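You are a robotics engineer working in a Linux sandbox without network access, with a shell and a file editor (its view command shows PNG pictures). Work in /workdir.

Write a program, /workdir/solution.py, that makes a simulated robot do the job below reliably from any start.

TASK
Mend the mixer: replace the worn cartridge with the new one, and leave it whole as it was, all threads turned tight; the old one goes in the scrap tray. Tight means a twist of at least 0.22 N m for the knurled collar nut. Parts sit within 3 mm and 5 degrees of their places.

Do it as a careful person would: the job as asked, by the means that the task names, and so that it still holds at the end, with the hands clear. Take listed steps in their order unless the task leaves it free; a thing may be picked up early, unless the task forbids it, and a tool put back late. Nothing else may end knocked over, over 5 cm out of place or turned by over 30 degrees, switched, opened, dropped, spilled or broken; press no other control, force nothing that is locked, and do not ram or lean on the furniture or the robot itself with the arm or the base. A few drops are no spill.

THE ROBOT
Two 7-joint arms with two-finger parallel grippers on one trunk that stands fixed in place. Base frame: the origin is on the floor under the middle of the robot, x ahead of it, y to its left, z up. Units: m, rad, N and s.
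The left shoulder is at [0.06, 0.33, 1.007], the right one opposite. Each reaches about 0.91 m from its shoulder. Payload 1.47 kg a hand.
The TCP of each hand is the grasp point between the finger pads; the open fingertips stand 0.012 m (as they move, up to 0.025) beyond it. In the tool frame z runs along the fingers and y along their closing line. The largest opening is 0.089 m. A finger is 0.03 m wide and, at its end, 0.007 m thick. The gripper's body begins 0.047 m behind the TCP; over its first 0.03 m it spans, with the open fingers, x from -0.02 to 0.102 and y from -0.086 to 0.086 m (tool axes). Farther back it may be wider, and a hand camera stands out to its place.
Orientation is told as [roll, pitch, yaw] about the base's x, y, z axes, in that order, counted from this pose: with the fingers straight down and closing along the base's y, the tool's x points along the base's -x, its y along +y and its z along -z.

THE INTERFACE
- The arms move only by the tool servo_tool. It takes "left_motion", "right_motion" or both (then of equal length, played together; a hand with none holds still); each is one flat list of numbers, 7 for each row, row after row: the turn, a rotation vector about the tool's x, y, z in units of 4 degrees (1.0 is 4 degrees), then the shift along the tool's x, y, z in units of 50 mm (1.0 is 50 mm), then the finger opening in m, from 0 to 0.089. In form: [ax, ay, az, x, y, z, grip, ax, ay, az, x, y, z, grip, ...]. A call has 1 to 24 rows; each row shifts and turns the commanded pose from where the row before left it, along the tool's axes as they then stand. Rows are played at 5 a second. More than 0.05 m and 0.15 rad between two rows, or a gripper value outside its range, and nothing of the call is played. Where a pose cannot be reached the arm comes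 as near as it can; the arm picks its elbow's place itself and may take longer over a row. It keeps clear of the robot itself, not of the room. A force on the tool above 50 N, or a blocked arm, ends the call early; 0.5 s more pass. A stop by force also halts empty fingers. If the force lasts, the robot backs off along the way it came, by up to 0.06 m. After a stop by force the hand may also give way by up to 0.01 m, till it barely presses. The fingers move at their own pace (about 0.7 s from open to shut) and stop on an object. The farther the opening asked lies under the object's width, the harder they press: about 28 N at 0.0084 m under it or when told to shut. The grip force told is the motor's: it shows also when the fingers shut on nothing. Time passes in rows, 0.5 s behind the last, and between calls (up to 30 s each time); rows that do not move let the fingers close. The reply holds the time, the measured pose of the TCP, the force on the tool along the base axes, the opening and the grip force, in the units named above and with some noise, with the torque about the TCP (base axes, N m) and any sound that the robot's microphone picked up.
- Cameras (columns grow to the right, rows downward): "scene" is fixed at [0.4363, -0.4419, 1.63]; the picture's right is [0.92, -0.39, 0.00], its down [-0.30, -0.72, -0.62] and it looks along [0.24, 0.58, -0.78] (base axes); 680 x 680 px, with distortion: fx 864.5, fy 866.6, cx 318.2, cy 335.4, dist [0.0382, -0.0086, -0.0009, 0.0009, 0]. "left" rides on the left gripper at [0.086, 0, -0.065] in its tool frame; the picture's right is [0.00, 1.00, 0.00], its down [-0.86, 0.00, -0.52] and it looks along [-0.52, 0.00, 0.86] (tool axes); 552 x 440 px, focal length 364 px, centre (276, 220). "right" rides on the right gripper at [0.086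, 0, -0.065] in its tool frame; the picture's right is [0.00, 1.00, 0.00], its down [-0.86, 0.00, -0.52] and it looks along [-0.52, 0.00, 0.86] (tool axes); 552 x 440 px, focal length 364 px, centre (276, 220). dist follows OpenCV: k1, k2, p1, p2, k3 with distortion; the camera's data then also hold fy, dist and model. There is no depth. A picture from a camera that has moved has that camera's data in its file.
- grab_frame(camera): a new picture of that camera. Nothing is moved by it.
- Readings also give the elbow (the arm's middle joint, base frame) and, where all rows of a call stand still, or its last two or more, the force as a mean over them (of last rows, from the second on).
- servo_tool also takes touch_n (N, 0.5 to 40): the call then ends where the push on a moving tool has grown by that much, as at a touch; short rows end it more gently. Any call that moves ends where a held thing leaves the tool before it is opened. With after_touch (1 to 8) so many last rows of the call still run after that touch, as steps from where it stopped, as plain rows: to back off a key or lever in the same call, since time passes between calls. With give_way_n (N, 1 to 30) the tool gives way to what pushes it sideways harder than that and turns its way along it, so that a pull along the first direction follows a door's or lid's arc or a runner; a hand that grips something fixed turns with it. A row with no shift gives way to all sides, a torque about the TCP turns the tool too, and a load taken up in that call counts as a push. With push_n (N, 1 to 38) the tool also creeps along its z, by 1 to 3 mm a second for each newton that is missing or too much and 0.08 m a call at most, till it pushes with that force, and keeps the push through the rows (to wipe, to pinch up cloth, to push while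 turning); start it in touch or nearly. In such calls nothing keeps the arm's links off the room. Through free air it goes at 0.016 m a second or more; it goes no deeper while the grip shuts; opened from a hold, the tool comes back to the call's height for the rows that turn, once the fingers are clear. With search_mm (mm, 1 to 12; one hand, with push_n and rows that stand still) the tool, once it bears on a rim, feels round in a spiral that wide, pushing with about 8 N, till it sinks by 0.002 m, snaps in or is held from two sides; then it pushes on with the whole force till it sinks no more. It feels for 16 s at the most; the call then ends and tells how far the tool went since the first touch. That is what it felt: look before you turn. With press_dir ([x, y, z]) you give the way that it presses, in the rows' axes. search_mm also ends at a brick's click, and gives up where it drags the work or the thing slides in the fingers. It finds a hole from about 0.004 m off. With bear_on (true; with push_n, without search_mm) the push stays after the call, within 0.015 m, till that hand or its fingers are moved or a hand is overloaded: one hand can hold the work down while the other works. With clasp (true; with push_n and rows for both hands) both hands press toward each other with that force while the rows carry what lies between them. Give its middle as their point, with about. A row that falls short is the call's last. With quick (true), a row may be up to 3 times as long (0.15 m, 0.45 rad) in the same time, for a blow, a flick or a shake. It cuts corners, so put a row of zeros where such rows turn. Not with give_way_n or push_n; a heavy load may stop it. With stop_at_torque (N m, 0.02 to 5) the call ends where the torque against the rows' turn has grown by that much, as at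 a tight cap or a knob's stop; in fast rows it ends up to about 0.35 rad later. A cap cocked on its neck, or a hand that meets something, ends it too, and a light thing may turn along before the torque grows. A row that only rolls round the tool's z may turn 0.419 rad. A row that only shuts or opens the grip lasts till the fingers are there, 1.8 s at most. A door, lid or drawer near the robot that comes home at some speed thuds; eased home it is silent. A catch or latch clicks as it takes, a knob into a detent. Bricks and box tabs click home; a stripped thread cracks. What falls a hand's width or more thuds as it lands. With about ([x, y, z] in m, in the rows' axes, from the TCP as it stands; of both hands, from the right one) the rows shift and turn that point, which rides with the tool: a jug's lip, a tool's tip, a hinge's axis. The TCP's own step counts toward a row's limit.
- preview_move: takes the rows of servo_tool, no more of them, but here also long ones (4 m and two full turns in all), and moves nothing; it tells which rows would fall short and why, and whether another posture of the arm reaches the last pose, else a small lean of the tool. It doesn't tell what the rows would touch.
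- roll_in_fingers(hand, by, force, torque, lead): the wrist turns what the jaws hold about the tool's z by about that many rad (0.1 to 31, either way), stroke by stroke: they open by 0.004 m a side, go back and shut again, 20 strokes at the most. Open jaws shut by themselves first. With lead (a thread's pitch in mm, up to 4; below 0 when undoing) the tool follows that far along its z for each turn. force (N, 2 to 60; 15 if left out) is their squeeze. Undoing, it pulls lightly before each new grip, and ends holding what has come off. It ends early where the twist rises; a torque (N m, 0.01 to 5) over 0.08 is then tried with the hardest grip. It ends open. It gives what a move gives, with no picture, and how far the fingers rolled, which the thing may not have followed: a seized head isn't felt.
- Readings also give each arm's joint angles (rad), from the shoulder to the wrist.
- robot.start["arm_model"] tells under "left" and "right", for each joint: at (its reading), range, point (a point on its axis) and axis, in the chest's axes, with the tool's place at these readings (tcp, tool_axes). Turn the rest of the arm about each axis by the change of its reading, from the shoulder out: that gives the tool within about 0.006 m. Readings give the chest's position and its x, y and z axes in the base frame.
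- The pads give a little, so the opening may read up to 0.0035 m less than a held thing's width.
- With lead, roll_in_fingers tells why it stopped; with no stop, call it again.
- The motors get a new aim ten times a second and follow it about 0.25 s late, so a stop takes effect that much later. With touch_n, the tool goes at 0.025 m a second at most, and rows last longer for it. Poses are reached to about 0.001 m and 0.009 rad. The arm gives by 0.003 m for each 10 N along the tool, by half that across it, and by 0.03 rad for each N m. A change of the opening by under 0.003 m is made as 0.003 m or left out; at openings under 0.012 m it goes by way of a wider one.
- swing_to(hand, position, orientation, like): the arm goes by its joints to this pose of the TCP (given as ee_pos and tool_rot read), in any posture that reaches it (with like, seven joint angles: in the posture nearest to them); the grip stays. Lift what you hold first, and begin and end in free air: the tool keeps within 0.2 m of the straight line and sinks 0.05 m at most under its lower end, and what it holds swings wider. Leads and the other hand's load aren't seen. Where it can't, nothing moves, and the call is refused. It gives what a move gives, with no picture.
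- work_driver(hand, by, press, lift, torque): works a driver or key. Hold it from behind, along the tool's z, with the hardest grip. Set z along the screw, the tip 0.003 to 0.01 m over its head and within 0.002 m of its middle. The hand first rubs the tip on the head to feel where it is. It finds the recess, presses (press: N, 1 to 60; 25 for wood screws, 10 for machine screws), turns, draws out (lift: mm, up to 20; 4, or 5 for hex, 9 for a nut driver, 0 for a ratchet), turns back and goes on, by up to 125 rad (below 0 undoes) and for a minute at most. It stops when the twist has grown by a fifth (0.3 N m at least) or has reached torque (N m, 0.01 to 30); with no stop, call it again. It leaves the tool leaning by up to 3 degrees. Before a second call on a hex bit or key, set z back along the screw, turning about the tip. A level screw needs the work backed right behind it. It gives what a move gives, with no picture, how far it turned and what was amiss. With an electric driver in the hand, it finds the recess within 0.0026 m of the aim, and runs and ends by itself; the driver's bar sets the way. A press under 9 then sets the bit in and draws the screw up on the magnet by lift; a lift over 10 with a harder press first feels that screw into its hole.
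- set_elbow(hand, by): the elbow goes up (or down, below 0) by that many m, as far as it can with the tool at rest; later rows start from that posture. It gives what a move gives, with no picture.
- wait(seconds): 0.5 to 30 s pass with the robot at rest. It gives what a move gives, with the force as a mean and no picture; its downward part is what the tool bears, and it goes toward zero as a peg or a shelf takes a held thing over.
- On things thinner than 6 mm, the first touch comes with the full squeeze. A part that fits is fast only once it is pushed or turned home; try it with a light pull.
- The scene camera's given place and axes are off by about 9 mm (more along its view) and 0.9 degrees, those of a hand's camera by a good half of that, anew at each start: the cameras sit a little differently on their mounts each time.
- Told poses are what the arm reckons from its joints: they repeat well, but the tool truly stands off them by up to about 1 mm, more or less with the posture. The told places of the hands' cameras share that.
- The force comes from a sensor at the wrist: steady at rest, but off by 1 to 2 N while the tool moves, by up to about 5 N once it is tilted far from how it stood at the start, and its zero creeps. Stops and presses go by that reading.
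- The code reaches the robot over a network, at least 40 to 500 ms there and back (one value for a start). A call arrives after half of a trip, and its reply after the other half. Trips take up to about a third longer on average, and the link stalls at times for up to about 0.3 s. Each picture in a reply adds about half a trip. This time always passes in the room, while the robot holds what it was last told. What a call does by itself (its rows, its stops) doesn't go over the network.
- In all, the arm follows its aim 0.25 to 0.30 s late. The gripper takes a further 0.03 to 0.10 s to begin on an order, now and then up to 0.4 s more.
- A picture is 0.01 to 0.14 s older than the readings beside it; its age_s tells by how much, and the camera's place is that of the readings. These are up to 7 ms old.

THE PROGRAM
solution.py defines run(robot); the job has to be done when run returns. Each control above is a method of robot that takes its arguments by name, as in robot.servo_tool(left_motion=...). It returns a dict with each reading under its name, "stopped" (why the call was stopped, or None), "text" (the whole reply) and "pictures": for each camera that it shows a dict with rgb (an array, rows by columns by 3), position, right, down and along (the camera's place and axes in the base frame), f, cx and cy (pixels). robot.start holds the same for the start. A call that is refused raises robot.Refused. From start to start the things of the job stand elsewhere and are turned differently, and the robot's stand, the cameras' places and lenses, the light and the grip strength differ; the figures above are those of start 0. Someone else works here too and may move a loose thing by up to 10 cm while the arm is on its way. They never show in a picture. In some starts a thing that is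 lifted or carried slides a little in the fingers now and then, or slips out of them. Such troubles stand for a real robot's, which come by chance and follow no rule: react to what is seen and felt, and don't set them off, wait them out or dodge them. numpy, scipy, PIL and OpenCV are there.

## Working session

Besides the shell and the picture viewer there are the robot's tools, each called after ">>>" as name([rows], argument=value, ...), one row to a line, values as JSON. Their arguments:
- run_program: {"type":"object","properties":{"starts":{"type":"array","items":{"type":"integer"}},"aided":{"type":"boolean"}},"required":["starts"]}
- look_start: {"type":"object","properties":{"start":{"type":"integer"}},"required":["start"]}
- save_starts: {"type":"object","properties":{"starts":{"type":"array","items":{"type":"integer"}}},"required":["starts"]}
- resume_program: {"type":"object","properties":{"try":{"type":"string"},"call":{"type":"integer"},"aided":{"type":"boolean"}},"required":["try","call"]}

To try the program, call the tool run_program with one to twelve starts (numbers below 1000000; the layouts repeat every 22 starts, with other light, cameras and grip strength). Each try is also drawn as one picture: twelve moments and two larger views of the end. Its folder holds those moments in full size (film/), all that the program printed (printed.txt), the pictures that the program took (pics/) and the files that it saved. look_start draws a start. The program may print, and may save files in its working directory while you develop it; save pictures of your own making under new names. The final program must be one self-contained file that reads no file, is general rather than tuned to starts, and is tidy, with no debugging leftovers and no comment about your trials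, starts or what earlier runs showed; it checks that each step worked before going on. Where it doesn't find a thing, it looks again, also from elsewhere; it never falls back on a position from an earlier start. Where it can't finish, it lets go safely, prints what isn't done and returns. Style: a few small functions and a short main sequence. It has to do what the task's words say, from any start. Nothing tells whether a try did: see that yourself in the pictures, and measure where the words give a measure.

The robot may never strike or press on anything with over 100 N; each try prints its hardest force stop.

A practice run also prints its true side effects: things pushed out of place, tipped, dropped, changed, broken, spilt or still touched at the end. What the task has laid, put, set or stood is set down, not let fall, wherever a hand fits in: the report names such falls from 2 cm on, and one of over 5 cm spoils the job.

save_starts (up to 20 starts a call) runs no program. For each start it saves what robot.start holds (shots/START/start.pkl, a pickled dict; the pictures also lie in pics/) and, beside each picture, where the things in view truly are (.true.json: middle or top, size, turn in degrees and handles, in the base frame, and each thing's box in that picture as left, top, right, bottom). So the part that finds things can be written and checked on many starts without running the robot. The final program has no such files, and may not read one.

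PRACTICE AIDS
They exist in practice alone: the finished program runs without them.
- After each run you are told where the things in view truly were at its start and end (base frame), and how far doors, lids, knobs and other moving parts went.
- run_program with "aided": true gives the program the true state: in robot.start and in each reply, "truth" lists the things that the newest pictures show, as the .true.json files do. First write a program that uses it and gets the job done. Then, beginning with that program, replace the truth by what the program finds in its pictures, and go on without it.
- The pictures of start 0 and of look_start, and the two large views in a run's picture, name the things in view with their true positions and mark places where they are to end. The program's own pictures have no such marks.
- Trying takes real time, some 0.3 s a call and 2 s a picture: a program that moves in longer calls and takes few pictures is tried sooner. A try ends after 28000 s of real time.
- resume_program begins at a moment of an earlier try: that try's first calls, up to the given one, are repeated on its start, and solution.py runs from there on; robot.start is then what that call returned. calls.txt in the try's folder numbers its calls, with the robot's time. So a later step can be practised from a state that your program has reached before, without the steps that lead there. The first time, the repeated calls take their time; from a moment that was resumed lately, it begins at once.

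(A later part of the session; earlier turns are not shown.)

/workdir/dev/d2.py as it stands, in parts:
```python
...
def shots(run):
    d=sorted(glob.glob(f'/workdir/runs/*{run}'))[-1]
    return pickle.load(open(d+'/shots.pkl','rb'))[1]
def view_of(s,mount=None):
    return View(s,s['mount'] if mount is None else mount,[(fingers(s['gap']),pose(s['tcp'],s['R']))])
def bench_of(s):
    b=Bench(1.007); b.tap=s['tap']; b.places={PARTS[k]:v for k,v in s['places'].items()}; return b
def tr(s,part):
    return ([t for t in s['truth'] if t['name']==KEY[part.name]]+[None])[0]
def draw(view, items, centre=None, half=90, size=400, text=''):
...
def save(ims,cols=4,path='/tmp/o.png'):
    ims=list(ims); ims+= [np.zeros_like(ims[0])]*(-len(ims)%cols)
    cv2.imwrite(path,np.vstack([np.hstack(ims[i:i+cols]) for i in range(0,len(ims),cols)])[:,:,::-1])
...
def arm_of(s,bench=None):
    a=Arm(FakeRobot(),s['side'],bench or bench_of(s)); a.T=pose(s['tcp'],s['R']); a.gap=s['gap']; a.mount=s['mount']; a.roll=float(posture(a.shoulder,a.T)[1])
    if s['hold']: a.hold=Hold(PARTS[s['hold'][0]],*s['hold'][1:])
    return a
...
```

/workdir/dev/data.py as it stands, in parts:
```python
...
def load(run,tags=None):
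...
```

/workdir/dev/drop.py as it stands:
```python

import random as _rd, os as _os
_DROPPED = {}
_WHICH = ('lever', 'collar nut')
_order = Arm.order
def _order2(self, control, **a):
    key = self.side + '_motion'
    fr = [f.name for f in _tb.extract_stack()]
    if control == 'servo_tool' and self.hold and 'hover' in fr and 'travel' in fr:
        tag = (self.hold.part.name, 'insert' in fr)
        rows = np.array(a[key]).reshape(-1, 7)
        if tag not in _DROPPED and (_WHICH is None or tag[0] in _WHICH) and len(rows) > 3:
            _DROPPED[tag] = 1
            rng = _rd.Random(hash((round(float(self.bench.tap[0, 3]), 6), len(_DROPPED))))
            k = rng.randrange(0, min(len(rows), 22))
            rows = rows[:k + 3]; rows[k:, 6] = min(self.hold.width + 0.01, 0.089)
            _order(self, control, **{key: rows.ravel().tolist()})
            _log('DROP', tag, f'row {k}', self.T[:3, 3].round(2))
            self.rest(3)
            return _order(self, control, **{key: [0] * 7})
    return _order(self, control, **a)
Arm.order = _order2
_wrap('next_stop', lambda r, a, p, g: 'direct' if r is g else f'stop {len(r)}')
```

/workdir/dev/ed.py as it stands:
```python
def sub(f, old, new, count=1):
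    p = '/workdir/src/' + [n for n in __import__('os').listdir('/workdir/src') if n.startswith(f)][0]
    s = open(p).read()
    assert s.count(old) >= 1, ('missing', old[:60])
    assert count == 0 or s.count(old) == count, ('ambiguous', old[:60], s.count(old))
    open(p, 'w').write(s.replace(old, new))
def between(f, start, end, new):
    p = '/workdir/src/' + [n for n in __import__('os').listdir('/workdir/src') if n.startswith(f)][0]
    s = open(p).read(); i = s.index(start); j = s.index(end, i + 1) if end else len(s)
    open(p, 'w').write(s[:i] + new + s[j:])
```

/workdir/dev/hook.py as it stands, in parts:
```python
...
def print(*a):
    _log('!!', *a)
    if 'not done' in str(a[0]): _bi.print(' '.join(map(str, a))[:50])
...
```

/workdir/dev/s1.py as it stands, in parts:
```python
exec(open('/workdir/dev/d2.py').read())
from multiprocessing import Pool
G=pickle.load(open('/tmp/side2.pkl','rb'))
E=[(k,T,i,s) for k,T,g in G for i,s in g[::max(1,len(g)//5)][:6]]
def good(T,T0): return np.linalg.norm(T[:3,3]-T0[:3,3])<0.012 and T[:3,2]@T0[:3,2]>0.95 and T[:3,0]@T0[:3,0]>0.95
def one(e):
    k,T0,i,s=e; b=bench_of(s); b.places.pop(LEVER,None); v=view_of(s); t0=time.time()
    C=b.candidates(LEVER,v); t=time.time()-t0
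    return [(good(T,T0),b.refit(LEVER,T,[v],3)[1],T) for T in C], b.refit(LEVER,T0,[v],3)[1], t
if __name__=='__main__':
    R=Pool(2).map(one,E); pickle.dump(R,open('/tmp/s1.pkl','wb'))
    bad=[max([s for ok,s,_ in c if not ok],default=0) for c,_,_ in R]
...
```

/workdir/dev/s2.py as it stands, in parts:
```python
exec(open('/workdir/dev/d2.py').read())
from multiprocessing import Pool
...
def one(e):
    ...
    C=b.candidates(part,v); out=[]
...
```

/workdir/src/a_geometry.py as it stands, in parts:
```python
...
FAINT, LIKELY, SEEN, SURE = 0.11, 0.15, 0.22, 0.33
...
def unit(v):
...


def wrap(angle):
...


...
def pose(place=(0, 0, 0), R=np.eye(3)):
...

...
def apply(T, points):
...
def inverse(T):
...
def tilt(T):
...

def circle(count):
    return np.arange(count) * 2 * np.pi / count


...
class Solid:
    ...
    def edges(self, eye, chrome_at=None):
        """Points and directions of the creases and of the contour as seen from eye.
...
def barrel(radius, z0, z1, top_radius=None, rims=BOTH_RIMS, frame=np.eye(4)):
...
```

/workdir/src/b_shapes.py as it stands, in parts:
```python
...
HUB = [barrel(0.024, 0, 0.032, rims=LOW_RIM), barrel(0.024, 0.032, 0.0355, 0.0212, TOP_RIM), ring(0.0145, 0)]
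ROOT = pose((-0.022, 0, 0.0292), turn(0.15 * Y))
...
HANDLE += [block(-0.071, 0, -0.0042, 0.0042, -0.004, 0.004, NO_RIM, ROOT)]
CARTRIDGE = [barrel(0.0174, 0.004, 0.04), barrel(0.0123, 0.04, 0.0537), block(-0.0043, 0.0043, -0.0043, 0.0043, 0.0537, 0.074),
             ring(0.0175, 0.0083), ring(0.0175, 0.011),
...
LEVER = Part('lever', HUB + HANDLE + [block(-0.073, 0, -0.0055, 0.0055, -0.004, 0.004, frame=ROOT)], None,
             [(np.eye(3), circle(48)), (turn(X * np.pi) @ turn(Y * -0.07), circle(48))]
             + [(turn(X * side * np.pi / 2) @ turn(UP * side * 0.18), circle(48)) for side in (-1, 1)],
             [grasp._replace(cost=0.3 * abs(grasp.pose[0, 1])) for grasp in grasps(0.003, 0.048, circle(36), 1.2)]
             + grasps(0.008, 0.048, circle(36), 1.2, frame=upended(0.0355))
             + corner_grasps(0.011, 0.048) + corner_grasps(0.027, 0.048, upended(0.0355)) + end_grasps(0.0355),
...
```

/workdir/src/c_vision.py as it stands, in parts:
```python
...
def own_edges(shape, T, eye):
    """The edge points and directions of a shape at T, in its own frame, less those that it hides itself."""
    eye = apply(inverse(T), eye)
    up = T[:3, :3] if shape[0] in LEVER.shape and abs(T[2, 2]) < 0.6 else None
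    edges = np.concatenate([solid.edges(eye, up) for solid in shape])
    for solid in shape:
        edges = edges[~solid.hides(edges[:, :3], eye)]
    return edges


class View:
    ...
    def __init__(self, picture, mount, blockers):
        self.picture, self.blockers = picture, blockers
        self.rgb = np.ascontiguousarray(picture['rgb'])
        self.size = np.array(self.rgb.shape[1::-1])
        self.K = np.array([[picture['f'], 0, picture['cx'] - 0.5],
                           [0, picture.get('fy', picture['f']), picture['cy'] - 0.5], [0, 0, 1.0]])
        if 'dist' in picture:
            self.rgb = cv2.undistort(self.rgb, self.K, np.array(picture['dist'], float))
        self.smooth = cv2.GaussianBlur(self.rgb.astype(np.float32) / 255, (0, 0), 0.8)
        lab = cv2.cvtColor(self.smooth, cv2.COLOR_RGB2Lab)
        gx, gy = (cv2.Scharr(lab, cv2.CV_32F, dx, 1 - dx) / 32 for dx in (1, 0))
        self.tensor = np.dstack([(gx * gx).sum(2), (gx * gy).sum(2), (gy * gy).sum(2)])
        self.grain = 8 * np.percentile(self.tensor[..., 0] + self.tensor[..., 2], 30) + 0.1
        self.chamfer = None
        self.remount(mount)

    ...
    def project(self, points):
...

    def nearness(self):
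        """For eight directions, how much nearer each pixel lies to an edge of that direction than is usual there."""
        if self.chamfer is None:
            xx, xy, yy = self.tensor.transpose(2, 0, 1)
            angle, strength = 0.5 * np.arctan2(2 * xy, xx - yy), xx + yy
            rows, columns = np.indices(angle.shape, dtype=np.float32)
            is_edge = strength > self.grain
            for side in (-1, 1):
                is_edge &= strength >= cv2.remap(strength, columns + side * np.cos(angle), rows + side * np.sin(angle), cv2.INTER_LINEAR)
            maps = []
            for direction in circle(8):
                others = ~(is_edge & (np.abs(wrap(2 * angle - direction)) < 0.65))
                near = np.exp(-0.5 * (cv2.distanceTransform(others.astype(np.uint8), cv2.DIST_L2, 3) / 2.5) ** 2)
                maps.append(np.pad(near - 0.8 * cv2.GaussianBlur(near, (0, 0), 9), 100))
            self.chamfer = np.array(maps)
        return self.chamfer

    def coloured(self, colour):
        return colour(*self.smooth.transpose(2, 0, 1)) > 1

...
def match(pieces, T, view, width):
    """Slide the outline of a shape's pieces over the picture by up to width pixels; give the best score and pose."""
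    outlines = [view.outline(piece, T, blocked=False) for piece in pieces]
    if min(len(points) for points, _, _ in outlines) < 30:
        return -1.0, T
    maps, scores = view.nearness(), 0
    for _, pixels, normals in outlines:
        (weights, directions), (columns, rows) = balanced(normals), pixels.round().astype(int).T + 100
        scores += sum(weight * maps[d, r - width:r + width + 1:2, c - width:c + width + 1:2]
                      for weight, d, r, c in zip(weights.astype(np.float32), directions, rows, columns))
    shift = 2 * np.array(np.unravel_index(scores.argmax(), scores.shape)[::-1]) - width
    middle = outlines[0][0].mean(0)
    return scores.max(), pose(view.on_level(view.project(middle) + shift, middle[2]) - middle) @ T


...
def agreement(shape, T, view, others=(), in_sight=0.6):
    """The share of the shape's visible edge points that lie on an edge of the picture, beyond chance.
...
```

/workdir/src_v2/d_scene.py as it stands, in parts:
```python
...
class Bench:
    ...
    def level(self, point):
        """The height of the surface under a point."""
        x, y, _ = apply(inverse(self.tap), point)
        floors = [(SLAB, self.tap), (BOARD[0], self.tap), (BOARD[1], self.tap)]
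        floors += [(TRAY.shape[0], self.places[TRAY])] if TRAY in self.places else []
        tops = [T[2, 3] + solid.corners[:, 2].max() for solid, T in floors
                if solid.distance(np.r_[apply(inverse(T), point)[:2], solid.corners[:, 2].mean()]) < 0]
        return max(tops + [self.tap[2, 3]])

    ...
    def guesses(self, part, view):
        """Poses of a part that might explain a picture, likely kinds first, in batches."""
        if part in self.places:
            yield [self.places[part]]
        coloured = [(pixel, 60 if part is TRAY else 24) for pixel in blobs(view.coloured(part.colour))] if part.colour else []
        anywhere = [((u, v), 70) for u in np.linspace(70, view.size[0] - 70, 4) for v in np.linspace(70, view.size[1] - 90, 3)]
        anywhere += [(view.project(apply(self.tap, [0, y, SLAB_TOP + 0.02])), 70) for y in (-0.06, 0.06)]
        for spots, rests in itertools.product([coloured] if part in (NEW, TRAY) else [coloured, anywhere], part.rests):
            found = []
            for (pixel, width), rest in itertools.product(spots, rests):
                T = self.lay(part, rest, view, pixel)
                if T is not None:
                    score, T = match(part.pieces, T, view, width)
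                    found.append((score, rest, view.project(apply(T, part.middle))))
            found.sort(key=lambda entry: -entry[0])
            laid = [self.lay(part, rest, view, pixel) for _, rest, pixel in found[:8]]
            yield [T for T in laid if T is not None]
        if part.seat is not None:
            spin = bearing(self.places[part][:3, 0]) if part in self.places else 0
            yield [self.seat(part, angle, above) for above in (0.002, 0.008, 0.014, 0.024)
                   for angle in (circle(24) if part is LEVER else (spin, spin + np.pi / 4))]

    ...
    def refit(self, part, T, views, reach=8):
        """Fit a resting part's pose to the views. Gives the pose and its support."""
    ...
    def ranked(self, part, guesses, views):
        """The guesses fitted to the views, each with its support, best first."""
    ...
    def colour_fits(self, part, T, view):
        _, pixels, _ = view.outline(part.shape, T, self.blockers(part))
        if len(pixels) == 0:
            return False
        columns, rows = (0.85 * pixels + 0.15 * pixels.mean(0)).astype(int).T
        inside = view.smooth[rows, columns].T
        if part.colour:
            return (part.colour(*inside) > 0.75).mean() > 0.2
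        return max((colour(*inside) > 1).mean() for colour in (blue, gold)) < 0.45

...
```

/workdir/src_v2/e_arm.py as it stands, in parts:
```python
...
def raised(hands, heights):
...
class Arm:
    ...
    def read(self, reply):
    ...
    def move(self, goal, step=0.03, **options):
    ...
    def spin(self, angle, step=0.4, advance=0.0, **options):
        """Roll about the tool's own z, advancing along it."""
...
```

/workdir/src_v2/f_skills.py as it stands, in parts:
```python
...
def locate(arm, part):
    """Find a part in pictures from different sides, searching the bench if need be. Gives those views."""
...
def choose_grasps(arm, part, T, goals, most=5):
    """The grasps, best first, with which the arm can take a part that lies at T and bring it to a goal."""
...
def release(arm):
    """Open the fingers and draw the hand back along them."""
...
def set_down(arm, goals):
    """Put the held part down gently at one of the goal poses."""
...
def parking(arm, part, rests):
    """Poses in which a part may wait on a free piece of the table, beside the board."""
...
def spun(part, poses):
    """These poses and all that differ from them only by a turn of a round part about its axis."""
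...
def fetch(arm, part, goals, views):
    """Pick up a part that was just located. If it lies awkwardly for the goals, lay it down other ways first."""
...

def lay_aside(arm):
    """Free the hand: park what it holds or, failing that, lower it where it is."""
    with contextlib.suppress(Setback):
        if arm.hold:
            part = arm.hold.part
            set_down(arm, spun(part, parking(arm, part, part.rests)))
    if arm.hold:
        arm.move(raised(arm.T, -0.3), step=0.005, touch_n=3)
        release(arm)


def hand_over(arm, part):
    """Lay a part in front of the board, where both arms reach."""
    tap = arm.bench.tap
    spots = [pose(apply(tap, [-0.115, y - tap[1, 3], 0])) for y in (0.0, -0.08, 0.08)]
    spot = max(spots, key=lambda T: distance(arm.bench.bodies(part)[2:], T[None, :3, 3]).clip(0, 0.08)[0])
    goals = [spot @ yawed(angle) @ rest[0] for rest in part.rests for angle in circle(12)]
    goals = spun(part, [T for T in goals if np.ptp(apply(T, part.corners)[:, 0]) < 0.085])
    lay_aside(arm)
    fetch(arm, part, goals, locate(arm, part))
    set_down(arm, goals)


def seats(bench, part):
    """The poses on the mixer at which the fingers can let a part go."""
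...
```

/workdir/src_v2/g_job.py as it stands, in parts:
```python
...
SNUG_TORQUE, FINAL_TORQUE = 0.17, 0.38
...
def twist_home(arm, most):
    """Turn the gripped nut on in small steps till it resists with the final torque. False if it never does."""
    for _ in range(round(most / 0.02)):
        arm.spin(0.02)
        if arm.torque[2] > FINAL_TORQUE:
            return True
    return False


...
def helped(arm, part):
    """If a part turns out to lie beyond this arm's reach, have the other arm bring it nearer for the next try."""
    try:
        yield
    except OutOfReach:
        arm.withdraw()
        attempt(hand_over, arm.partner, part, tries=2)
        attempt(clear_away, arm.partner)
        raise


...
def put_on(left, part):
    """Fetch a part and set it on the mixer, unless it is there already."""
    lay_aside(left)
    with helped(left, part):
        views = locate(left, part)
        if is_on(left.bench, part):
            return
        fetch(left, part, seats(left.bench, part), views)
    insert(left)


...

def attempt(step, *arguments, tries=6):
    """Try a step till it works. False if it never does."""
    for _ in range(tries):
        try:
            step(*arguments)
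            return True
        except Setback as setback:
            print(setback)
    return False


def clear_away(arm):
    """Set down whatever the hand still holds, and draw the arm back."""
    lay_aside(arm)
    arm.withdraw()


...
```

```bash
cd /workdir; export OMP_NUM_THREADS=1 OPENBLAS_NUM_THREADS=1; python3 --version; cat > /tmp/e.py <<'E'
exec(open('/workdir/dev/ed.py').read())
sub('c','        self.chamfer = None\n','')
between('c','    def nearness(self):','    def coloured(','''    @functools.cached_property
    def nearness(self):
        """For eight directions, how much nearer each pixel lies to an edge of that direction than is usual there."""
        xx, xy, yy = self.tensor.transpose(2, 0, 1)
        angle, strength = 0.5 * np.arctan2(2 * xy, xx - yy), xx + yy
        rows, columns = np.indices(angle.shape, dtype=np.float32)
        is_edge = strength > self.grain
        for side in (-1, 1):
            beside = cv2.remap(strength, columns + side * np.cos(angle), rows + side * np.sin(angle), cv2.INTER_LINEAR)
            is_edge &= strength >= beside
        maps = []
        for direction in circle(8):
            others = ~(is_edge & (np.abs(wrap(2 * angle - direction)) < 0.65))
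            near = np.exp(-0.5 * (cv2.distanceTransform(others.astype(np.uint8), cv2.DIST_L2, 3) / 2.5) ** 2)
            maps.append(np.pad(near - 0.8 * cv2.GaussianBlur(near, (0, 0), 9), 100))
        return np.array(maps)

    @functools.cached_property
    def highlights(self):
        """For each pixel, how much the brightest white speck or streak near it stands out."""
        return cv2.dilate(cv2.morphologyEx(self.smooth.min(2), cv2.MORPH_TOPHAT, np.ones((15, 15))), np.ones((9, 9)))

    def shine(self, part, T):
        """From 0 to 1, how well the picture has the highlights that a part at T would show."""
        if part is not LEVER:
            return 1.0
        columns, rows = self.project(apply(T, LEVER_CORE)).clip(0, self.size - 1).astype(int).T
        return min(np.sort(self.highlights[rows, columns])[-2] / (0.45 if lies_on_side(T) else 0.22), 1.0)

''')
sub('c','view.nearness()','view.nearness')
sub('c',"    up = T[:3, :3] if shape[0] in LEVER.shape and abs(T[2, 2]) < 0.6 else None\n    edges = np.concatenate([solid.edges(eye, up) for solid in shape])",
 "    chrome_at = T[:3, :3] if shape[0] in LEVER.shape and lies_on_side(T) else None\n    edges = np.concatenate([solid.edges(eye, chrome_at) for solid in shape])")
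sub('a','def circle(count):','''def lies_on_side(T):
    return abs(T[2, 2]) < 0.6


def circle(count):''')
sub('b','CARTRIDGE = [barrel(0.0174','''LEVER_CORE = np.r_[apply(ROOT, np.outer(np.linspace(-0.07, -0.005, 12), X)), list(itertools.product(*[(-0.013, 0, 0.013)] * 2, (0.007, 0.018, 0.029)))]
CARTRIDGE = [barrel(0.0174''')
sub('d','found.append((score, rest,','found.append((score * view.shine(part, T), rest,')
sub('d',"return max((colour(*inside) > 1).mean() for colour in (blue, gold)) < 0.45","return view.shine(part, T) * (max((colour(*inside) > 1).mean() for colour in (blue, gold)) < 0.45)")
sub('d',"""        x, y, _ = apply(inverse(self.tap), point)
        return pose([*point[:2], level]) @ rest if -0.25 < x < 0.3 and abs(y) < 0.7 else None""",
"""        T = pose([*point[:2], level]) @ rest
        x, y, _ = apply(inverse(self.tap), T[:3, 3])
        return T if -0.22 < x < 0.3 and abs(y) < 0.7 else None""")
E
python3 /tmp/e.py; time python3 dev/s1.py
```

```text
Python 3.13.15
75 top1 62 any 66 true [0.15 0.22 0.29 0.35] bad [0.19 0.28 0.41] true>bad 59 t 7.9
real	5m17.479s
user	9m56.192s
sys	0m0.796s
```

```bash
cd /workdir; export OMP_NUM_THREADS=1 OPENBLAS_NUM_THREADS=1; python3 dev/s2.py; cat > /tmp/a.py <<'E'
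exec(open('/workdir/dev/s2.py').read().split("if __name__")[0]); R2=pickle.load(open('/tmp/s2.pkl','rb'))
print(np.percentile([max(s for ok,s,_ in c if ok) for c in R2 if any(x[0] for x in c)],[0,3,10,50]).round(2), np.percentile([max([s for ok,s,_ in c if not ok]+[0]) for c in R2],[50,90,100]).round(2))
ims=[]
for e,c in zip(D,R2):
    if not c or not c[0][0]:
        s=e[3]; v=view_of(s); t=tr(s,LEVER)
        ims.append(draw(v,[(LEVER.shape,c[0][2])] if c else [],t['centre'],half=125,size=260,text=f"{e[0][-2:]} {e[1]} t{t['tilt']} {'in' if any(x[0] for x in c) else 'no'} bad {c[0][1] if c else 0:.2f} t{np.degrees(tilt(c[0][2])) if c else 0:.0f}"))
save(ims[:24],6)
E
python3 /tmp/a.py
```

```text
0 143 top1 113 any 126
180 33 top1 30 any 30
[0.13 0.18 0.24 0.45] [0.19 0.29 0.38]
```

View /tmp/o.png

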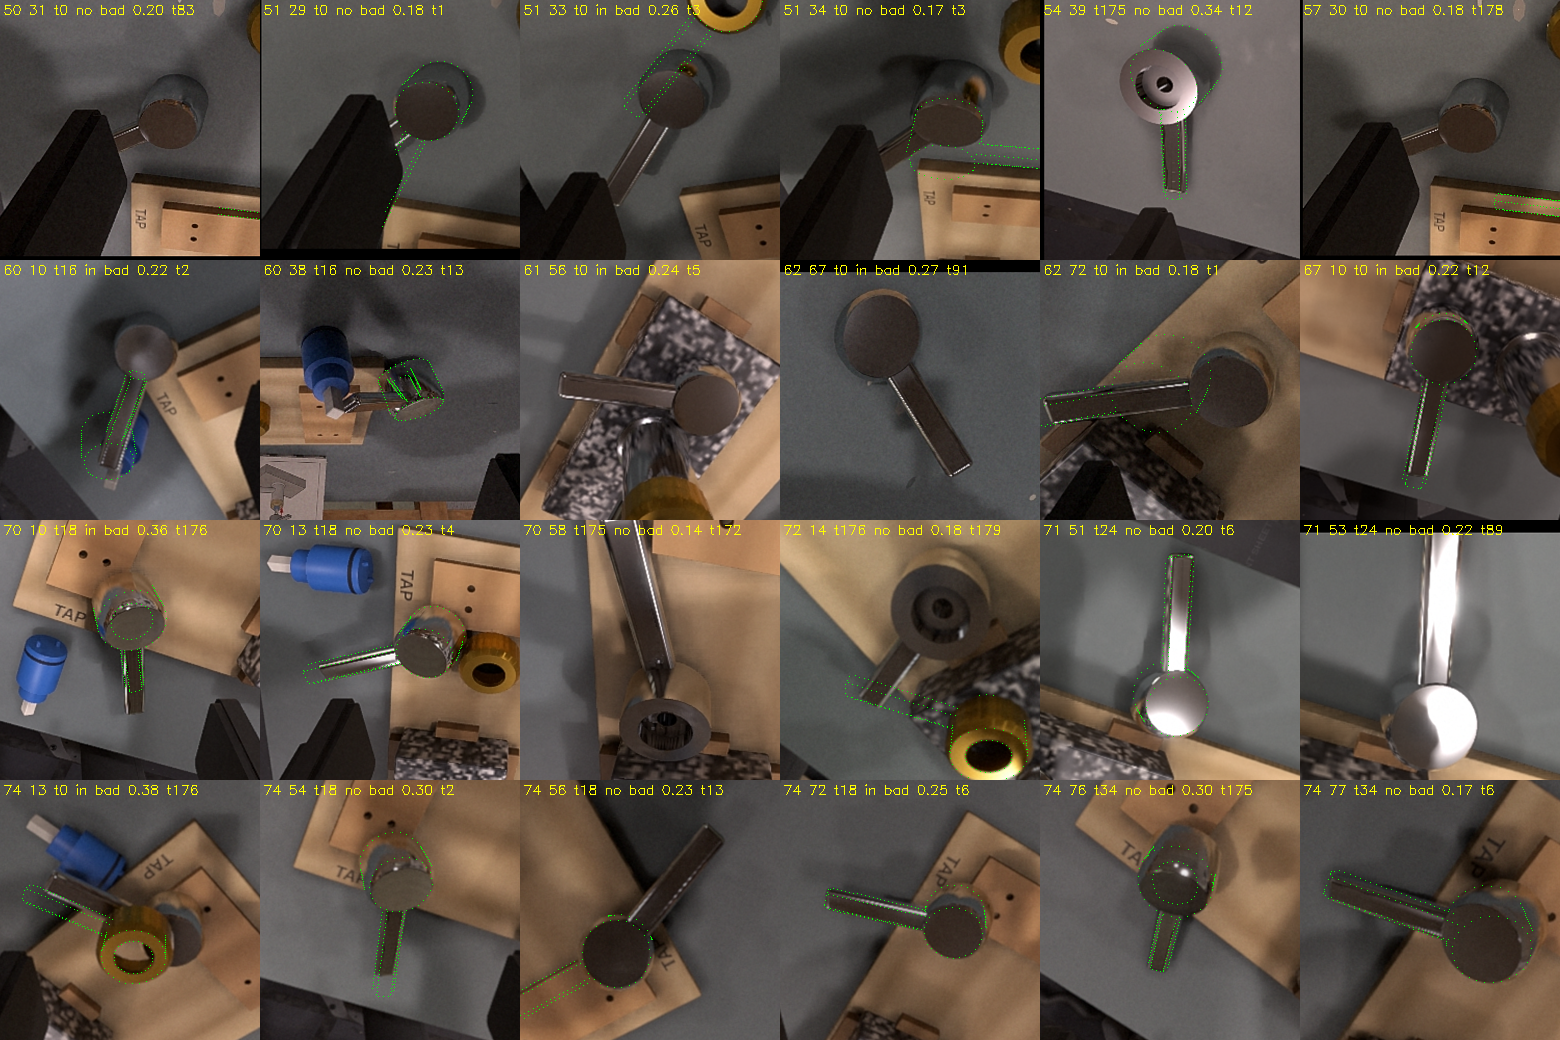

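```bash
cd /workdir; export OMP_NUM_THREADS=1 OPENBLAS_NUM_THREADS=1; cat > /tmp/e.py <<'E'
exec(open('/workdir/dev/ed.py').read())
sub('c',"return min(np.sort(self.highlights[rows, columns])[-2] / (0.45 if lies_on_side(T) else 0.22), 1.0)","return np.clip(np.sort(self.highlights[rows, columns])[-2] / 0.45, 0 if lies_on_side(T) else 0.85, 1)")
between('f','def lay_aside(arm):','def hand_over','''def lay_aside(arm):
    """Free the hand: park what it holds, upright if it can, or failing that lower it where it is."""
    for kinds in (1, None):
        with contextlib.suppress(Setback):
            if arm.hold:
                part = arm.hold.part
                set_down(arm, spun(part, parking(arm, part, part.rests[:kinds])))
    if arm.hold:
        arm.move(raised(arm.T, -0.3), step=0.005, touch_n=3)
        release(arm)


def stand_up(arm, part, views):
    """Set a part that has tipped over upright on the table. Gives new views of it."""
    upright = parking(arm, part, part.rests[:1])
    fetch(arm, part, upright, views)
    set_down(arm, upright)
    return locate(arm, part)


''')
sub('g',"""            return
        fetch(left, part, seats(left.bench, part), views)""","""            return
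        if part is LEVER and tilt(left.bench.places[part]) > 0.2:
            views = stand_up(left, part, views)
        fetch(left, part, seats(left.bench, part), views)""")
between('g','def attempt(','def clear_away','''def attempt(step, *arguments, tries=10):
    """Try a step till it works; a vain search counts as three tries. False if it never does."""
    while tries > 0:
        try:
            step(*arguments)
            return True
        except Setback as setback:
            print(setback)
            tries -= 3 if isinstance(setback, OutOfReach) else 1
    return False


''')
sub('g','part, tries=2)','part, tries=3)')
sub('g','''    for _ in range(round(most / 0.02)):
        arm.spin(0.02)
        if arm.torque[2] > FINAL_TORQUE:
            return True
    return False''','''    while most > 0:
        step = 0.02 if arm.torque[2] < 0.25 else 0.01
        arm.spin(step)
        most -= step
        if arm.torque[2] > FINAL_TORQUE:
            return True
    return False''')
E
python3 /tmp/e.py; cat > dev/s3.py <<'E'
exec(open('/workdir/dev/s1.py').read().split("if __name__")[0])
R=pickle.load(open('/tmp/s1.pkl','rb'))
P=[]
for a,(ea,ra) in enumerate(zip(E,R)):
    c=apply(ea[1],LEVER.middle); da=unit(np.array(ea[3]['position'])-c)
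    B=[b for b,eb in enumerate(E) if eb[0]==ea[0] and np.linalg.norm(unit(np.array(eb[3]['position'])-c)-da)>0.45]
    if B: P.append((a,B[a%len(B)]))
def two(p):
    a,b=p; k,T0,i,s=E[a]; B=bench_of(s); B.places.pop(LEVER,None); V=[view_of(s),view_of(E[b][3])]
    F=B.ranked(LEVER,[T for _,_,T in R[a][0]],V)
    if not F or F[0][1]<SURE: F=B.ranked(LEVER,[T for T,_ in F[:2]]+[T for _,_,T in R[b][0]],V)
    T,sup=B.refit(LEVER,T0,V)
    return good(F[0][0],T0),F[0][1],sup,np.linalg.norm(F[0][0][:3,3]-T0[:3,3]),[[agreement(p,T,v,[(HUB,T)]) for p in LEVER.pieces] for v in V]
Q=Pool(2).map(two,P)
print(len(Q),'top1',sum(q[0] for q in Q),'sup',np.percentile([q[1] for q in Q if q[0]],[0,10,25,50]).round(2),'true',np.percentile([q[2] for q in Q],[0,10,25,50]).round(2),'wrong',[(round(float(q[1]),2),round(float(q[2]),2),round(q[3]*1000)) for q in Q if not q[0]])
print('pos err',np.percentile([q[3]*1000 for q in Q if q[0]],[50,90,100]).round(1),'pieces',np.percentile(np.array([q[4] for q in Q]).reshape(-1,2),[3,10,50],axis=0).T.round(2))
E
time python3 dev/s3.py
```

```text
75 top1 72 sup [0.03 0.22 0.24 0.29] true [0.02 0.13 0.22 0.27] wrong [(0.18, 0.14, 16), (0.13, 0.12, 25), (0.17, 0.1, 18)]
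pos err [ 1.6  4.5 11.6] pieces [[0.05 0.14 0.29]
 [0.07 0.15 0.32]]
real	1m20.252s
user	2m33.918s
sys	0m0.511s
```

```bash
cd /workdir; sed -i "s/^_WHICH = .*/_WHICH = ('lever',)/" dev/drop.py; dev/build dev/drop.py; cat dev/drops dev/lg
```

```text
1756 solution.py
#!/bin/bash
for d in /workdir/runs/$1*; do echo "== ${d##*/}"; sed 's/  */ /g' $d/log.txt | awk '/DROP/{sub(/DROP /,""); printf "\n%s", $0; w=1; next} w&&/locate/&&!/scrap/{printf " -> %s %s %s %s %s %s %s", $3,$5,$6,$7,$8,$9,$NF; w=0} /next_stop.*stop [0-9]/{printf " STOP"} /!!/&&!/not done/{printf " !%s", ($0~/slipped/?"s":($0~/nowhere/?"N":($0~/cannot be taken/?"C":substr($0,8,50))))}' | sed "s/[()']//g; s/ cartridge//"; echo; done
#!/bin/bash
d=$(ls -d /workdir/runs/* | tail -1); [ -n "$1" ] && d=$(ls -d /workdir/runs/*$1 | tail -1)
sed 's/  */ /g; s/STOP stopped in/STOP/' $d/log.txt | cut -c1-${2:-250}
```

>>> run_program(starts=[63,66,70,77,93,74], aided=true)

```text
start 63: the program ran to its end; ended at 1010 s after 565 calls; force stops 0; side effects: none; picture: runs/042_start63/film.png
truly, at the start (base frame, m): new cartridge middle [0.561, 0.283, 0.757], turned -93.0 degrees; knurled collar nut middle [0.68, 0.07, 0.884], turned -90.0 degrees; tap lever middle [0.644, 0.07, 0.921], turned -90.0 degrees; scrap tray inside top [0.755, -0.162, 0.756], turned -90.0 degrees
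truly, at the end (base frame, m): tap lever middle [0.565, 0.002, 0.757], turned 1.0 degrees
not done: refitting the lever

start 66: the program ran to its end; ended at 960 s after 490 calls; force stops 0; side effects: none; picture: runs/042_start66/film.png
truly, at the start (base frame, m): new cartridge middle [0.575, 0.206, 0.777], turned -23.0 degrees; knurled collar nut middle [0.68, 0.12, 0.884], turned -90.0 degrees; tap lever middle [0.644, 0.12, 0.921], turned -90.0 degrees; scrap tray inside top [0.755, -0.112, 0.756], turned -90.0 degrees
truly, at the end (base frame, m): knurled collar nut middle [0.68, 0.119, 0.885], turned 171.0 degrees; tap lever middle [0.644, 0.12, 0.921], turned -90.0 degrees; worn cartridge middle [0.756, -0.111, 0.793], turned -120.0 degrees; scrap tray inside top [0.755, -0.112, 0.756], turned -90.0 degrees

start 70: the program ran to its end; ended at 997 s after 521 calls; force stops 0; side effects: none; picture: runs/042_start70/film.png
truly, at the start (base frame, m): new cartridge middle [0.561, 0.371, 0.757], turned 94.0 degrees; knurled collar nut middle [0.68, 0.12, 0.884], turned -90.0 degrees; tap lever middle [0.644, 0.12, 0.921], turned -90.0 degrees; scrap tray inside top [0.755, -0.112, 0.756], turned -90.0 degrees; mixer tap middle [0.68, 0.076, 0.819], turned -90.0 degrees
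truly, at the end (base frame, m): new cartridge middle [0.681, 0.12, 0.889], turned 89.0 degrees; knurled collar nut middle [0.68, 0.12, 0.885], turned -173.0 degrees; tap lever middle [0.611, 0.321, 0.764], turned 78.0 degrees
not done: refitting the lever

start 77: the program ran to its end; ended at 793 s after 504 calls; force stops 0; side effects: none; picture: runs/042_start77/film.png
truly, at the start (base frame, m): new cartridge middle [0.569, 0.224, 0.777], turned 163.0 degrees; knurled collar nut middle [0.68, 0.07, 0.884], turned -90.0 degrees; tap lever middle [0.644, 0.07, 0.921], turned -90.0 degrees; scrap tray inside top [0.755, -0.162, 0.756], turned -90.0 degrees
truly, at the end (base frame, m): knurled collar nut middle [0.681, 0.07, 0.885], turned 172.0 degrees; tap lever middle [0.645, 0.07, 0.921], turned -91.0 degrees; worn cartridge middle [0.761, -0.163, 0.793], turned -90.0 degrees; scrap tray inside top [0.755, -0.162, 0.756], turned -90.0 degrees

start 93: the program ran to its end; ended at 1771 s after 768 calls; force stops 0; side effects: none; picture: runs/042_start93/film.png
truly, at the start (base frame, m): new cartridge middle [0.57, 0.207, 0.777], turned 88.0 degrees; knurled collar nut middle [0.68, 0.07, 0.884], turned -90.0 degrees; tap lever middle [0.644, 0.07, 0.921], turned -90.0 degrees; scrap tray inside top [0.755, -0.162, 0.756], turned -90.0 degrees
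truly, at the end (base frame, m): tap lever middle [0.565, 0.0, 0.757], turned -1.0 degrees; worn cartridge middle [0.759, -0.162, 0.793], turned -90.0 degrees; scrap tray inside top [0.755, -0.162, 0.756], turned -90.0 degrees
not done: refitting the lever

start 74: the program ran to its end; ended at 875 s after 509 calls; force stops 0; side effects: none; picture: runs/042_start74/film.png
truly, at the start (base frame, m): new cartridge middle [0.576, 0.379, 0.757], turned -79.0 degrees; knurled collar nut middle [0.68, 0.17, 0.884], turned -90.0 degrees; tap lever middle [0.644, 0.17, 0.921], turned -90.0 degrees; scrap tray inside top [0.755, -0.062, 0.756], turned -90.0 degrees; mixer tap middle [0.68, 0.126, 0.819], turned -90.0 degrees
truly, at the end (base frame, m): knurled collar nut middle [0.68, 0.17, 0.885], turned 173.0 degrees; tap lever middle [0.645, 0.17, 0.921], turned -90.0 degrees; worn cartridge middle [0.754, -0.064, 0.793], turned -30.0 degrees; scrap tray inside top [0.755, -0.062, 0.756], turned -90.0 degrees
truly, parts that move: laser bracket slides from 0 (shut) to 160 (open) mm: -0 at the start, -0 to -0 on the way, -0 at the end
```

```bash
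cd /workdir; dev/drops 042 | cut -c1-260; for s in 63 70 93; do echo "== $s"; dev/lg 042_start$s 150 | tac | sed '/DROP/q' | tac | head -30; done
```

```text
== 042_start63

104 lever, False row 12 [0.66 0.26 0.88] !s -> lever [0.637, 0.202, 0.774] y-70 t0 cpu22.2
702 lever, True row 10 [0.68 0.11 0.98] !s -> lever [0.624, 0.256, 0.766] y80 t178 cpu6.1 !C !C !C
== 042_start66

113 lever, False row 13 [0.66 0.33 0.87] !s -> lever [0.637, 0.275, 0.774] y-76 t0 cpu3.7 !C !C
823 lever, True row 8 [0.68 0.18 0.96] !s -> lever [0.647, 0.196, 0.812] y-85 t0 cpu27.7
== 042_start70

97 lever, False row 8 [0.67 0.25 0.87] !s -> lever [0.611, 0.322, 0.764] y73 t180 cpu5.9 !the fingers met something on their way to the new  !the fingers met something on their way to the new  STOP !C !C !C !C !C !C !C !C
== 042_start74

101 lever, False row 1 [0.68 0.23 0.97] !s -> lever [0.644, 0.17, 0.922] y-90 t0 cpu12.6 !s
741 lever, True row 8 [0.67 0.37 0.82] !s -> lever [0.627, 0.415, 0.782] y-71 t0 cpu16.9
== 042_start77

96 lever, False row 17 [0.65 0.36 0.88] !s -> lever [0.562, 0.315, 0.757] y-77 t19 cpu10.8 !the collar nut is no longer where it was
697 lever, True row 2 [0.65 0.39 0.81] !s -> lever [0.62, 0.423, 0.762] y-54 t0 cpu3.4
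== 042_start93

101 lever, False row 10 [0.66 0.24 0.88] !s -> lever [0.575, 0.229, 0.758] y87 t90 cpu9.1 !s !s !s !C !C !C ! the lever cannot be brought to its place as it is !N
== 63
702 DROP ('lever', True) row 10 [0.68 0.11 0.98]
705 !! the lever slipped out of the fingers
716 locate[40] lever true [0.624, 0.256, 0.766] y80 t178 err [0.8 0.7 0.8] y-99 t176 sup [0.4, 0.5] cpu6.1
756 locate[42] lever true [0.624, 0.256, 0.766] y80 t178 err [ 3.3 1.4 -1.4] y-100 t179 sup [0.76, 0.47] cpu2.6
756 next_stop[42] direct 
782 take[43] r p[0.66 0.2469 0.8082] lean34 roll-0.25/-0.25 g0.0476 
783 inspect[44] lever true [0.625, 0.254, 0.787] y82 t178 err [2.1 1.8 1.6] y-103 t176 in hand [-23.9 -30.2 9.5] sup 0.47 
792 inspect[45] lever true [0.562, 0.001, 0.797] y5 t177 err [ 2.4 -1.2 0.3] y-179 t177 in hand [-24.6 -29.9 10.2] sup 0.41 
800 inspect[46] lever true [0.562, 0.002, 0.758] y4 t176 err [ 1.7 -1.8 0.8] y-178 t176 in hand [-25.2 -29.4 8.7] sup 0.45 
803 release[46] r p[ 0.5371 -0.0239 0.8165] lean35 roll1.87/2.09 g0.0619 
809 !! the lever cannot be taken as it lies
819 locate[48] lever true [0.562, 0.002, 0.757] y4 t175 err [0.2 0.9 2.6] y-176 t172 sup [0.45, 0.36] cpu14.1
868 locate[50] lever true [0.562, 0.002, 0.757] y4 t175 err [ 1.4 -0.3 -1. ] y-176 t175 sup [0.6, 0.59] 
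868 next_stop[50] direct 
890 take[51] r p[ 0.5671 -0.0339 0.7903] lean5 roll-1.33/-1.40 g0.0473 
890 inspect[52] lever true [0.564, 0.003, 0.777] y4 t175 err [1.3 0.7 0.8] y-176 t175 in hand [35.6 8. 16.1] sup 0.61 
893 inspect[53] lever true [0.563, -0.001, 0.798] y0 t176 err [2.4 0.1 0.2] y-180 t177 in hand [35.1 8.1 17. ] sup 0.60 
898 inspect[54] lever true [0.563, 0.0, 0.757] y0 t175 err [2.4 0.9 0.3] y-180 t176 in hand [35.2 8.2 16.9] sup 0.64 
901 release[54] r p[ 0.5641 -0.0392 0.8118] lean4 roll-1.26/-1.32 g0.0616 
907 !! the lever cannot be taken as it lies
919 locate[56] lever true [0.563, 0.0, 0.757] y0 t175 err [0.2 0.9 1.9] y-180 t173 sup [0.43, 0.38] cpu12.5
969 locate[58] lever true [0.563, 0.0, 0.757] y0 t175 err [ 0.8 -0.2 -0.8] y-180 t175 sup [0.56, 0.52] cpu3.7
969 next_stop[58] direct 
992 take[59] r p[ 0.5629 -0.0366 0.7925] lean6 roll1.87/2.04 g0.0473 
993 inspect[60] lever true [0.563, 0.0, 0.776] y0 t175 err [-0.1 -1. 0.7] y-181 t175 in hand [-36.5 -6.3 12. ] sup 0.53 
995 inspect[61] lever true [0.565, 0.001, 0.799] y1 t176 err [ 0.8 -1. 0.4] y-181 t176 in hand [-36.3 -6.3 11.7] sup 0.57 
1002 inspect[62] lever true [0.565, 0.002, 0.757] y1 t175 err [ 0.6 -0.8 0.7] y-180 t175 in hand [-36.5 -6.3 10.8] sup 0.51 
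1004 release[62] r p[ 0.5643 -0.0299 0.8159] lean7 roll1.86/2.03 g0.0616 
1008 !! the lever cannot be taken as it lies
1010 !! not done: refitting the lever
== 70
97 DROP ('lever', False) row 8 [0.67 0.25 0.87]
100 !! the lever slipped out of the fingers
112 locate[11] lever true [0.611, 0.322, 0.764] y73 t180 err [0.7 0.4 1.4] y-106 t178 sup [0.47, 0.54] cpu5.9
135 grip_nut[11] tap [0.6802 0.12 ] [[0.68, 0.12, 0.884], -90.0, 0] 
144 grip_nut[11] tap [0.6802 0.12 ] [[0.68, 0.12, 0.884], -90.0, 0] 
158 grip_nut[11] tap [0.6801 0.1201] [[0.68, 0.12, 0.885], -163.0, 0] 
174 grip_nut[11] tap [0.6802 0.12 ] [[0.68, 0.12, 0.886], 123.0, 0] 
189 grip_nut[11] tap [0.6802 0.12 ] [[0.68, 0.12, 0.887], 48.0, 0] 
205 grip_nut[11] tap [0.6802 0.1199] [[0.68, 0.12, 0.889], -25.0, 0] 
220 grip_nut[11] tap [0.6802 0.1199] [[0.68, 0.12, 0.89], -98.0, 0] 
234 inspect[12] collar true [0.68, 0.119, 0.945] y-172 t1 err [0.5 0.8 0.5] y-90 t0 in hand [-0.1 0.5 12.6] sup 0.72 
242 inspect[13] collar true [0.62, 0.48, 0.794] y-142 t0 err [0.4 0.3 0.7] y-60 t0 in hand [-0.6 0.6 12.9] sup 0.74 
250 inspect[14] collar true [0.619, 0.48, 0.752] y-142 t0 err [0.3 0.1 0.7] y-60 t0 in hand [-0.5 0.2 12.6] sup 0.70 
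252 release[14] l p[0.6199 0.4801 0.7999] lean1 roll-2.19/-2.44 g0.0648 
295 locate[19] scrap true [0.755, -0.112, 0.766] y-90 t0 err [ 0.9 -1.7 3.3] y0 t1 sup [0.34, 0.36] 
295 next_stop[19] direct 
317 take[19] r p[0.6755 0.1205 0.9776] lean34 roll0.81/0.96 g0.0091 
317 inspect[19] worn c true [0.68, 0.12, 0.889] y-90 t0 err [ 0.1 0.6 40.9] y-90 t0 in hand [-22.8 0.3 42.2] sup 0.00 
321 inspect[19] worn c true [0.68, 0.12, 0.889] y-90 t0 err [ 75.3 -234.2 -30.6] y-120 t0 in hand [-22.8 0.3 42.2] sup 0.00 
326 inspect[20] worn c true [0.755, -0.114, 0.847] y-120 t0 err [ 0.5 0.2 -1.6] y-120 t0 in hand [-22.8 0.3 42.2] sup 0.16 
327 inspect[20] worn c true [0.755, -0.113, 0.842] y-120 t0 err [ 0.8 0.5 -1.5] y-120 t0 in hand [-22.8 0.3 42.2] sup 0.04 
334 inspect[20] worn c true [0.756, -0.111, 0.793] y-120 t0 err [ 1.2 0.3 -1. ] y-120 t0 in hand [-22.8 0.3 42.2] sup 0.02 
337 release[20] r p[ 0.7381 -0.101 0.8649] lean34 roll1.11/1.43 g0.0233 
345 locate[22] worn c true [0.756, -0.111, 0.793] y-120 t0 err [ 1.8 0.3 -0.9] y-122 t0 sup [0.43, 0.45] 
359 locate[24] new ca true [0.561, 0.373, 0.758] y93 t90 err [ 0.3 -0.4 -0.1] y6 t90 sup [0.53, 0.44] 
359 next_stop[24] direct 
370 !! the fingers met something on their way to the new cartridge
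381 locate[27] new ca true [0.561, 0.373, 0.758] y93 t90 err [ 0.5 -0.3 0.2] y5 t89 sup [0.44, 0.58] 
381 next_stop[27] direct 
396 !! the fingers met something on their way to the new cartridge
== 93
101 DROP ('lever', False) row 10 [0.66 0.24 0.88]
104 !! the lever slipped out of the fingers
120 locate[11] lever true [0.575, 0.229, 0.758] y87 t90 err [ 0.2 1.1 -0.8] y-5 t85 sup [0.34, 0.27] cpu9.1
134 grip_nut[11] tap [0.68 0.0702] [[0.68, 0.07, 0.884], -90.0, 0] 
146 grip_nut[11] tap [0.6801 0.0702] [[0.68, 0.07, 0.884], -90.0, 0] 
160 grip_nut[11] tap [0.6801 0.0701] [[0.68, 0.07, 0.885], -163.0, 0] 
174 grip_nut[11] tap [0.6801 0.0701] [[0.68, 0.07, 0.886], 124.0, 0] 
189 grip_nut[11] tap [0.68 0.0702] [[0.68, 0.07, 0.887], 50.0, 0] 
203 grip_nut[11] tap [0.68 0.0702] [[0.68, 0.07, 0.889], -23.0, 0] 
222 grip_nut[11] tap [0.68 0.0703] [[0.68, 0.07, 0.89], -97.0, 0] 
237 inspect[12] collar true [0.68, 0.071, 0.945] y-171 t0 err [0. 0.4 0.8] y-90 t1 in hand [ 0.7 0.3 13.2] sup 0.70 
242 ~ stopped in row 17 (left hand): the held thing left the tool; the commanded pose is now the measured one [0.422, 0.501, -0.447, 1.691, 0.248, 1.0
243 !! the collar nut slipped out of the fingers
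252 locate[14] collar true [0.646, 0.252, 0.764] y-146 t0 err [0.2 0.3 1.5] y-90 t1 sup [0.72, 0.64] 
293 locate[19] scrap true [0.755, -0.162, 0.766] y-90 t0 err [0.1 0.3 3. ] y-0 t0 sup [0.42, 0.39] 
293 next_stop[19] direct 
314 take[19] r p[0.6783 0.0701 0.9782] lean23 roll0.57/0.74 g0.0088 
314 inspect[19] worn c true [0.68, 0.07, 0.889] y-90 t0 err [ 0.4 0.2 41.9] y-90 t0 in hand [-16.3 0.1 44.4] sup 0.00 
318 inspect[19] worn c true [0.68, 0.07, 0.889] y-90 t0 err [ 75.2 -232. -31.7] y-105 t0 in hand [-16.3 0.1 44.4] sup -0.01 
320 inspect[20] worn c true [0.755, -0.161, 0.847] y-105 t0 err [ 0.2 -0.3 -0.5] y-105 t0 in hand [-16.3 0.1 44.4] sup 0.23 
323 inspect[20] worn c true [0.759, -0.162, 0.838] y-90 t1 err [-0.1 -0.3 0.1] y-90 t0 in hand [-16.3 0.1 44.4] sup -0.05 
327 inspect[20] worn c true [0.759, -0.162, 0.793] y-90 t0 err [-0.3 -0.5 -0.4] y-90 t0 in hand [-16.3 0.1 44.4] sup -0.01 
330 release[20] r p[ 0.7441 -0.1626 0.8671] lean23 roll0.12/0.40 g0.0231 
339 locate[22] worn c true [0.759, -0.162, 0.793] y-90 t0 err [ 0.5 -0.1 0.5] y-91 t0 sup [0.45, 0.37] 
352 locate[24] new ca true [0.564, 0.214, 0.777] y83 t9 err [ 0. -0.1 0.8] y-96 t9 sup [0.43, 0.57] 
352 next_stop[24] direct 
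369 take[25] l p[0.5665 0.2118 0.8125] lean12 roll-1.46/-1.51 g0.0348 
370 inspect[26] new ca true [0.564, 0.212, 0.797] y83 t9 err [0.6 0.7 0.5] y-97 t9 in hand [-2.2 0.1 14.9] sup 0.55 
373 ~ stopped in row 6 (left hand): the held thing left the tool; the commanded pose is now the measured one [0.433, 0.433, -0.112, 1.731, -0.133, 1.0
374 !! the new cartridge slipped out of the fingers
```

```bash
cd /workdir; export OMP_NUM_THREADS=1 OPENBLAS_NUM_THREADS=1; cat > /tmp/a.py <<'E'
exec(open('/workdir/dev/d2.py').read())
S=shots('042_start63'); s=S[40]; a=arm_of(s); b=a.bench; b.places.pop(LEVER,None)
print([p.name for p in b.places], b.tap[:3,3])
names=['up','down','side-','side+']
P=[parking(a,LEVER,[r]) for r in LEVER.rests]
for i,n in enumerate(names):
    row=[]
    for goals in P+[seats(b,LEVER)]:
        row.append(sum(bool(choose_grasps(a,LEVER,T,goals,most=1)) for T in P[i][::2]))
    print(n,row)
T=P[2][0]
for T in P[2][::4]:
    g=choose_grasps(a,LEVER,T,seats(b,LEVER),most=1)
    if g:
        h=T@g[0].pose; print('pick lean',round(np.degrees(np.pi-tilt(h))),'seat lean',round(np.degrees(np.pi-tilt(g[0].pose))),'w',g[0].width,'cost',round(g[0].cost,2),'closing',g[0].pose[:3,1].round(2))
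E
python3 /tmp/a.py; dev/lg 042_start70 170 | sed -n '/^396/,$p' | grep -v grip_nut | cut -c1-140 | head -24
```

```text
['scrap tray', 'worn cartridge', 'new cartridge', 'collar nut'] [0.68   0.07   0.7394]
up [12, 0, 0, 0, 12]
down [0, 12, 9, 10, 0]
side- [0, 8, 12, 0, 0]
side+ [0, 8, 0, 12, 12]
396 !! the fingers met something on their way to the new cartridge
409 locate[30] new ca true [0.561, 0.373, 0.758] y93 t90 err [ 0.5 -0.4 0.1] y5 t89 sup [0.4, 0.6] 
409 next_stop[30] stop 312 cpu2.0
430 take[31] l p[0.5619 0.3711 0.7896] lean7 roll1.42/1.41 g0.0739 
431 inspect[32] new ca true [0.562, 0.372, 0.777] y94 t90 err [-0. -1.1 1.1] y3 t90 in hand [ 1.6 -0.2 11.2] sup 0.43 
436 inspect[33] new ca true [0.719, 0.53, 0.799] y120 t91 err [ 1.1 -0.8 0.5] y28 t91 in hand [ 2.1 -0.4 11.2] sup 0.51 
442 inspect[34] new ca true [0.719, 0.531, 0.757] y120 t90 err [ 0.9 -0.6 1.3] y29 t90 in hand [ 2. -0.3 11.3] sup 0.44 
444 release[34] l p[0.7168 0.5346 0.805 ] lean5 roll1.43/1.41 g0.0881 
453 locate[36] new ca true [0.719, 0.531, 0.758] y120 t90 err [ 0.6 -0.6 -0.3] y48 t89 sup [0.33, 0.59] 
453 next_stop[36] direct 
473 take[37] l p[0.7144 0.5259 0.7914] lean12 roll-0.19/-0.41 g0.0343 
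474 inspect[38] new ca true [0.72, 0.531, 0.777] y120 t90 err [ 0.5 -0.4 0.9] y37 t89 in hand [ 5.3 0.4 14.2] sup 0.60 
482 inspect[39] new ca true [0.679, 0.12, 0.944] y-171 t1 err [ 0.2 0.3 -0.2] y-165 t0 in hand [ 4.4 0.8 14.3] sup 0.52 
488 inspect[40] new ca true [0.68, 0.119, 0.898] y-171 t1 err [ 0.1 1.3 -0. ] y-165 t1 in hand [ 4.8 0.6 14. ] sup 0.32 
491 release[40] l p[0.6655 0.171 0.9123] lean79 roll-0.75/-0.75 g0.0492 
520 key_in[40] [[0.68, 0.12, 0.889], 89.0, 0] 
528 touch_top[40] 0.186 -0.1 tapz 0.7391 abs -1.0 
538 locate[42] collar true [0.619, 0.48, 0.752] y-142 t0 err [0.1 0.1 0.3] y-60 t1 sup [0.66, 0.64] 
538 next_stop[42] direct 
558 take[43] l p[0.6203 0.4807 0.7852] lean1 roll0.13/0.09 g0.0509 
559 inspect[44] collar true [0.62, 0.48, 0.772] y-142 t0 err [0.2 0.3 0.4] y-60 t0 in hand [ 0.2 0.3 12.5] sup 0.69 
567 inspect[45] collar true [0.679, 0.12, 0.957] y-172 t1 err [1. 0.3 1. ] y-90 t0 in hand [ 0.2 -0.2 12.4] sup 0.64 
574 inspect[46] collar true [0.68, 0.12, 0.891] y-172 t0 err [ 0.9 -0. 0.7] y-90 t1 in hand [ 0.6 -0.2 12.4] sup 0.60 
576 release[46] l p[0.6797 0.1198 0.939 ] lean1 roll-0.01/0.02 g0.0648 
```

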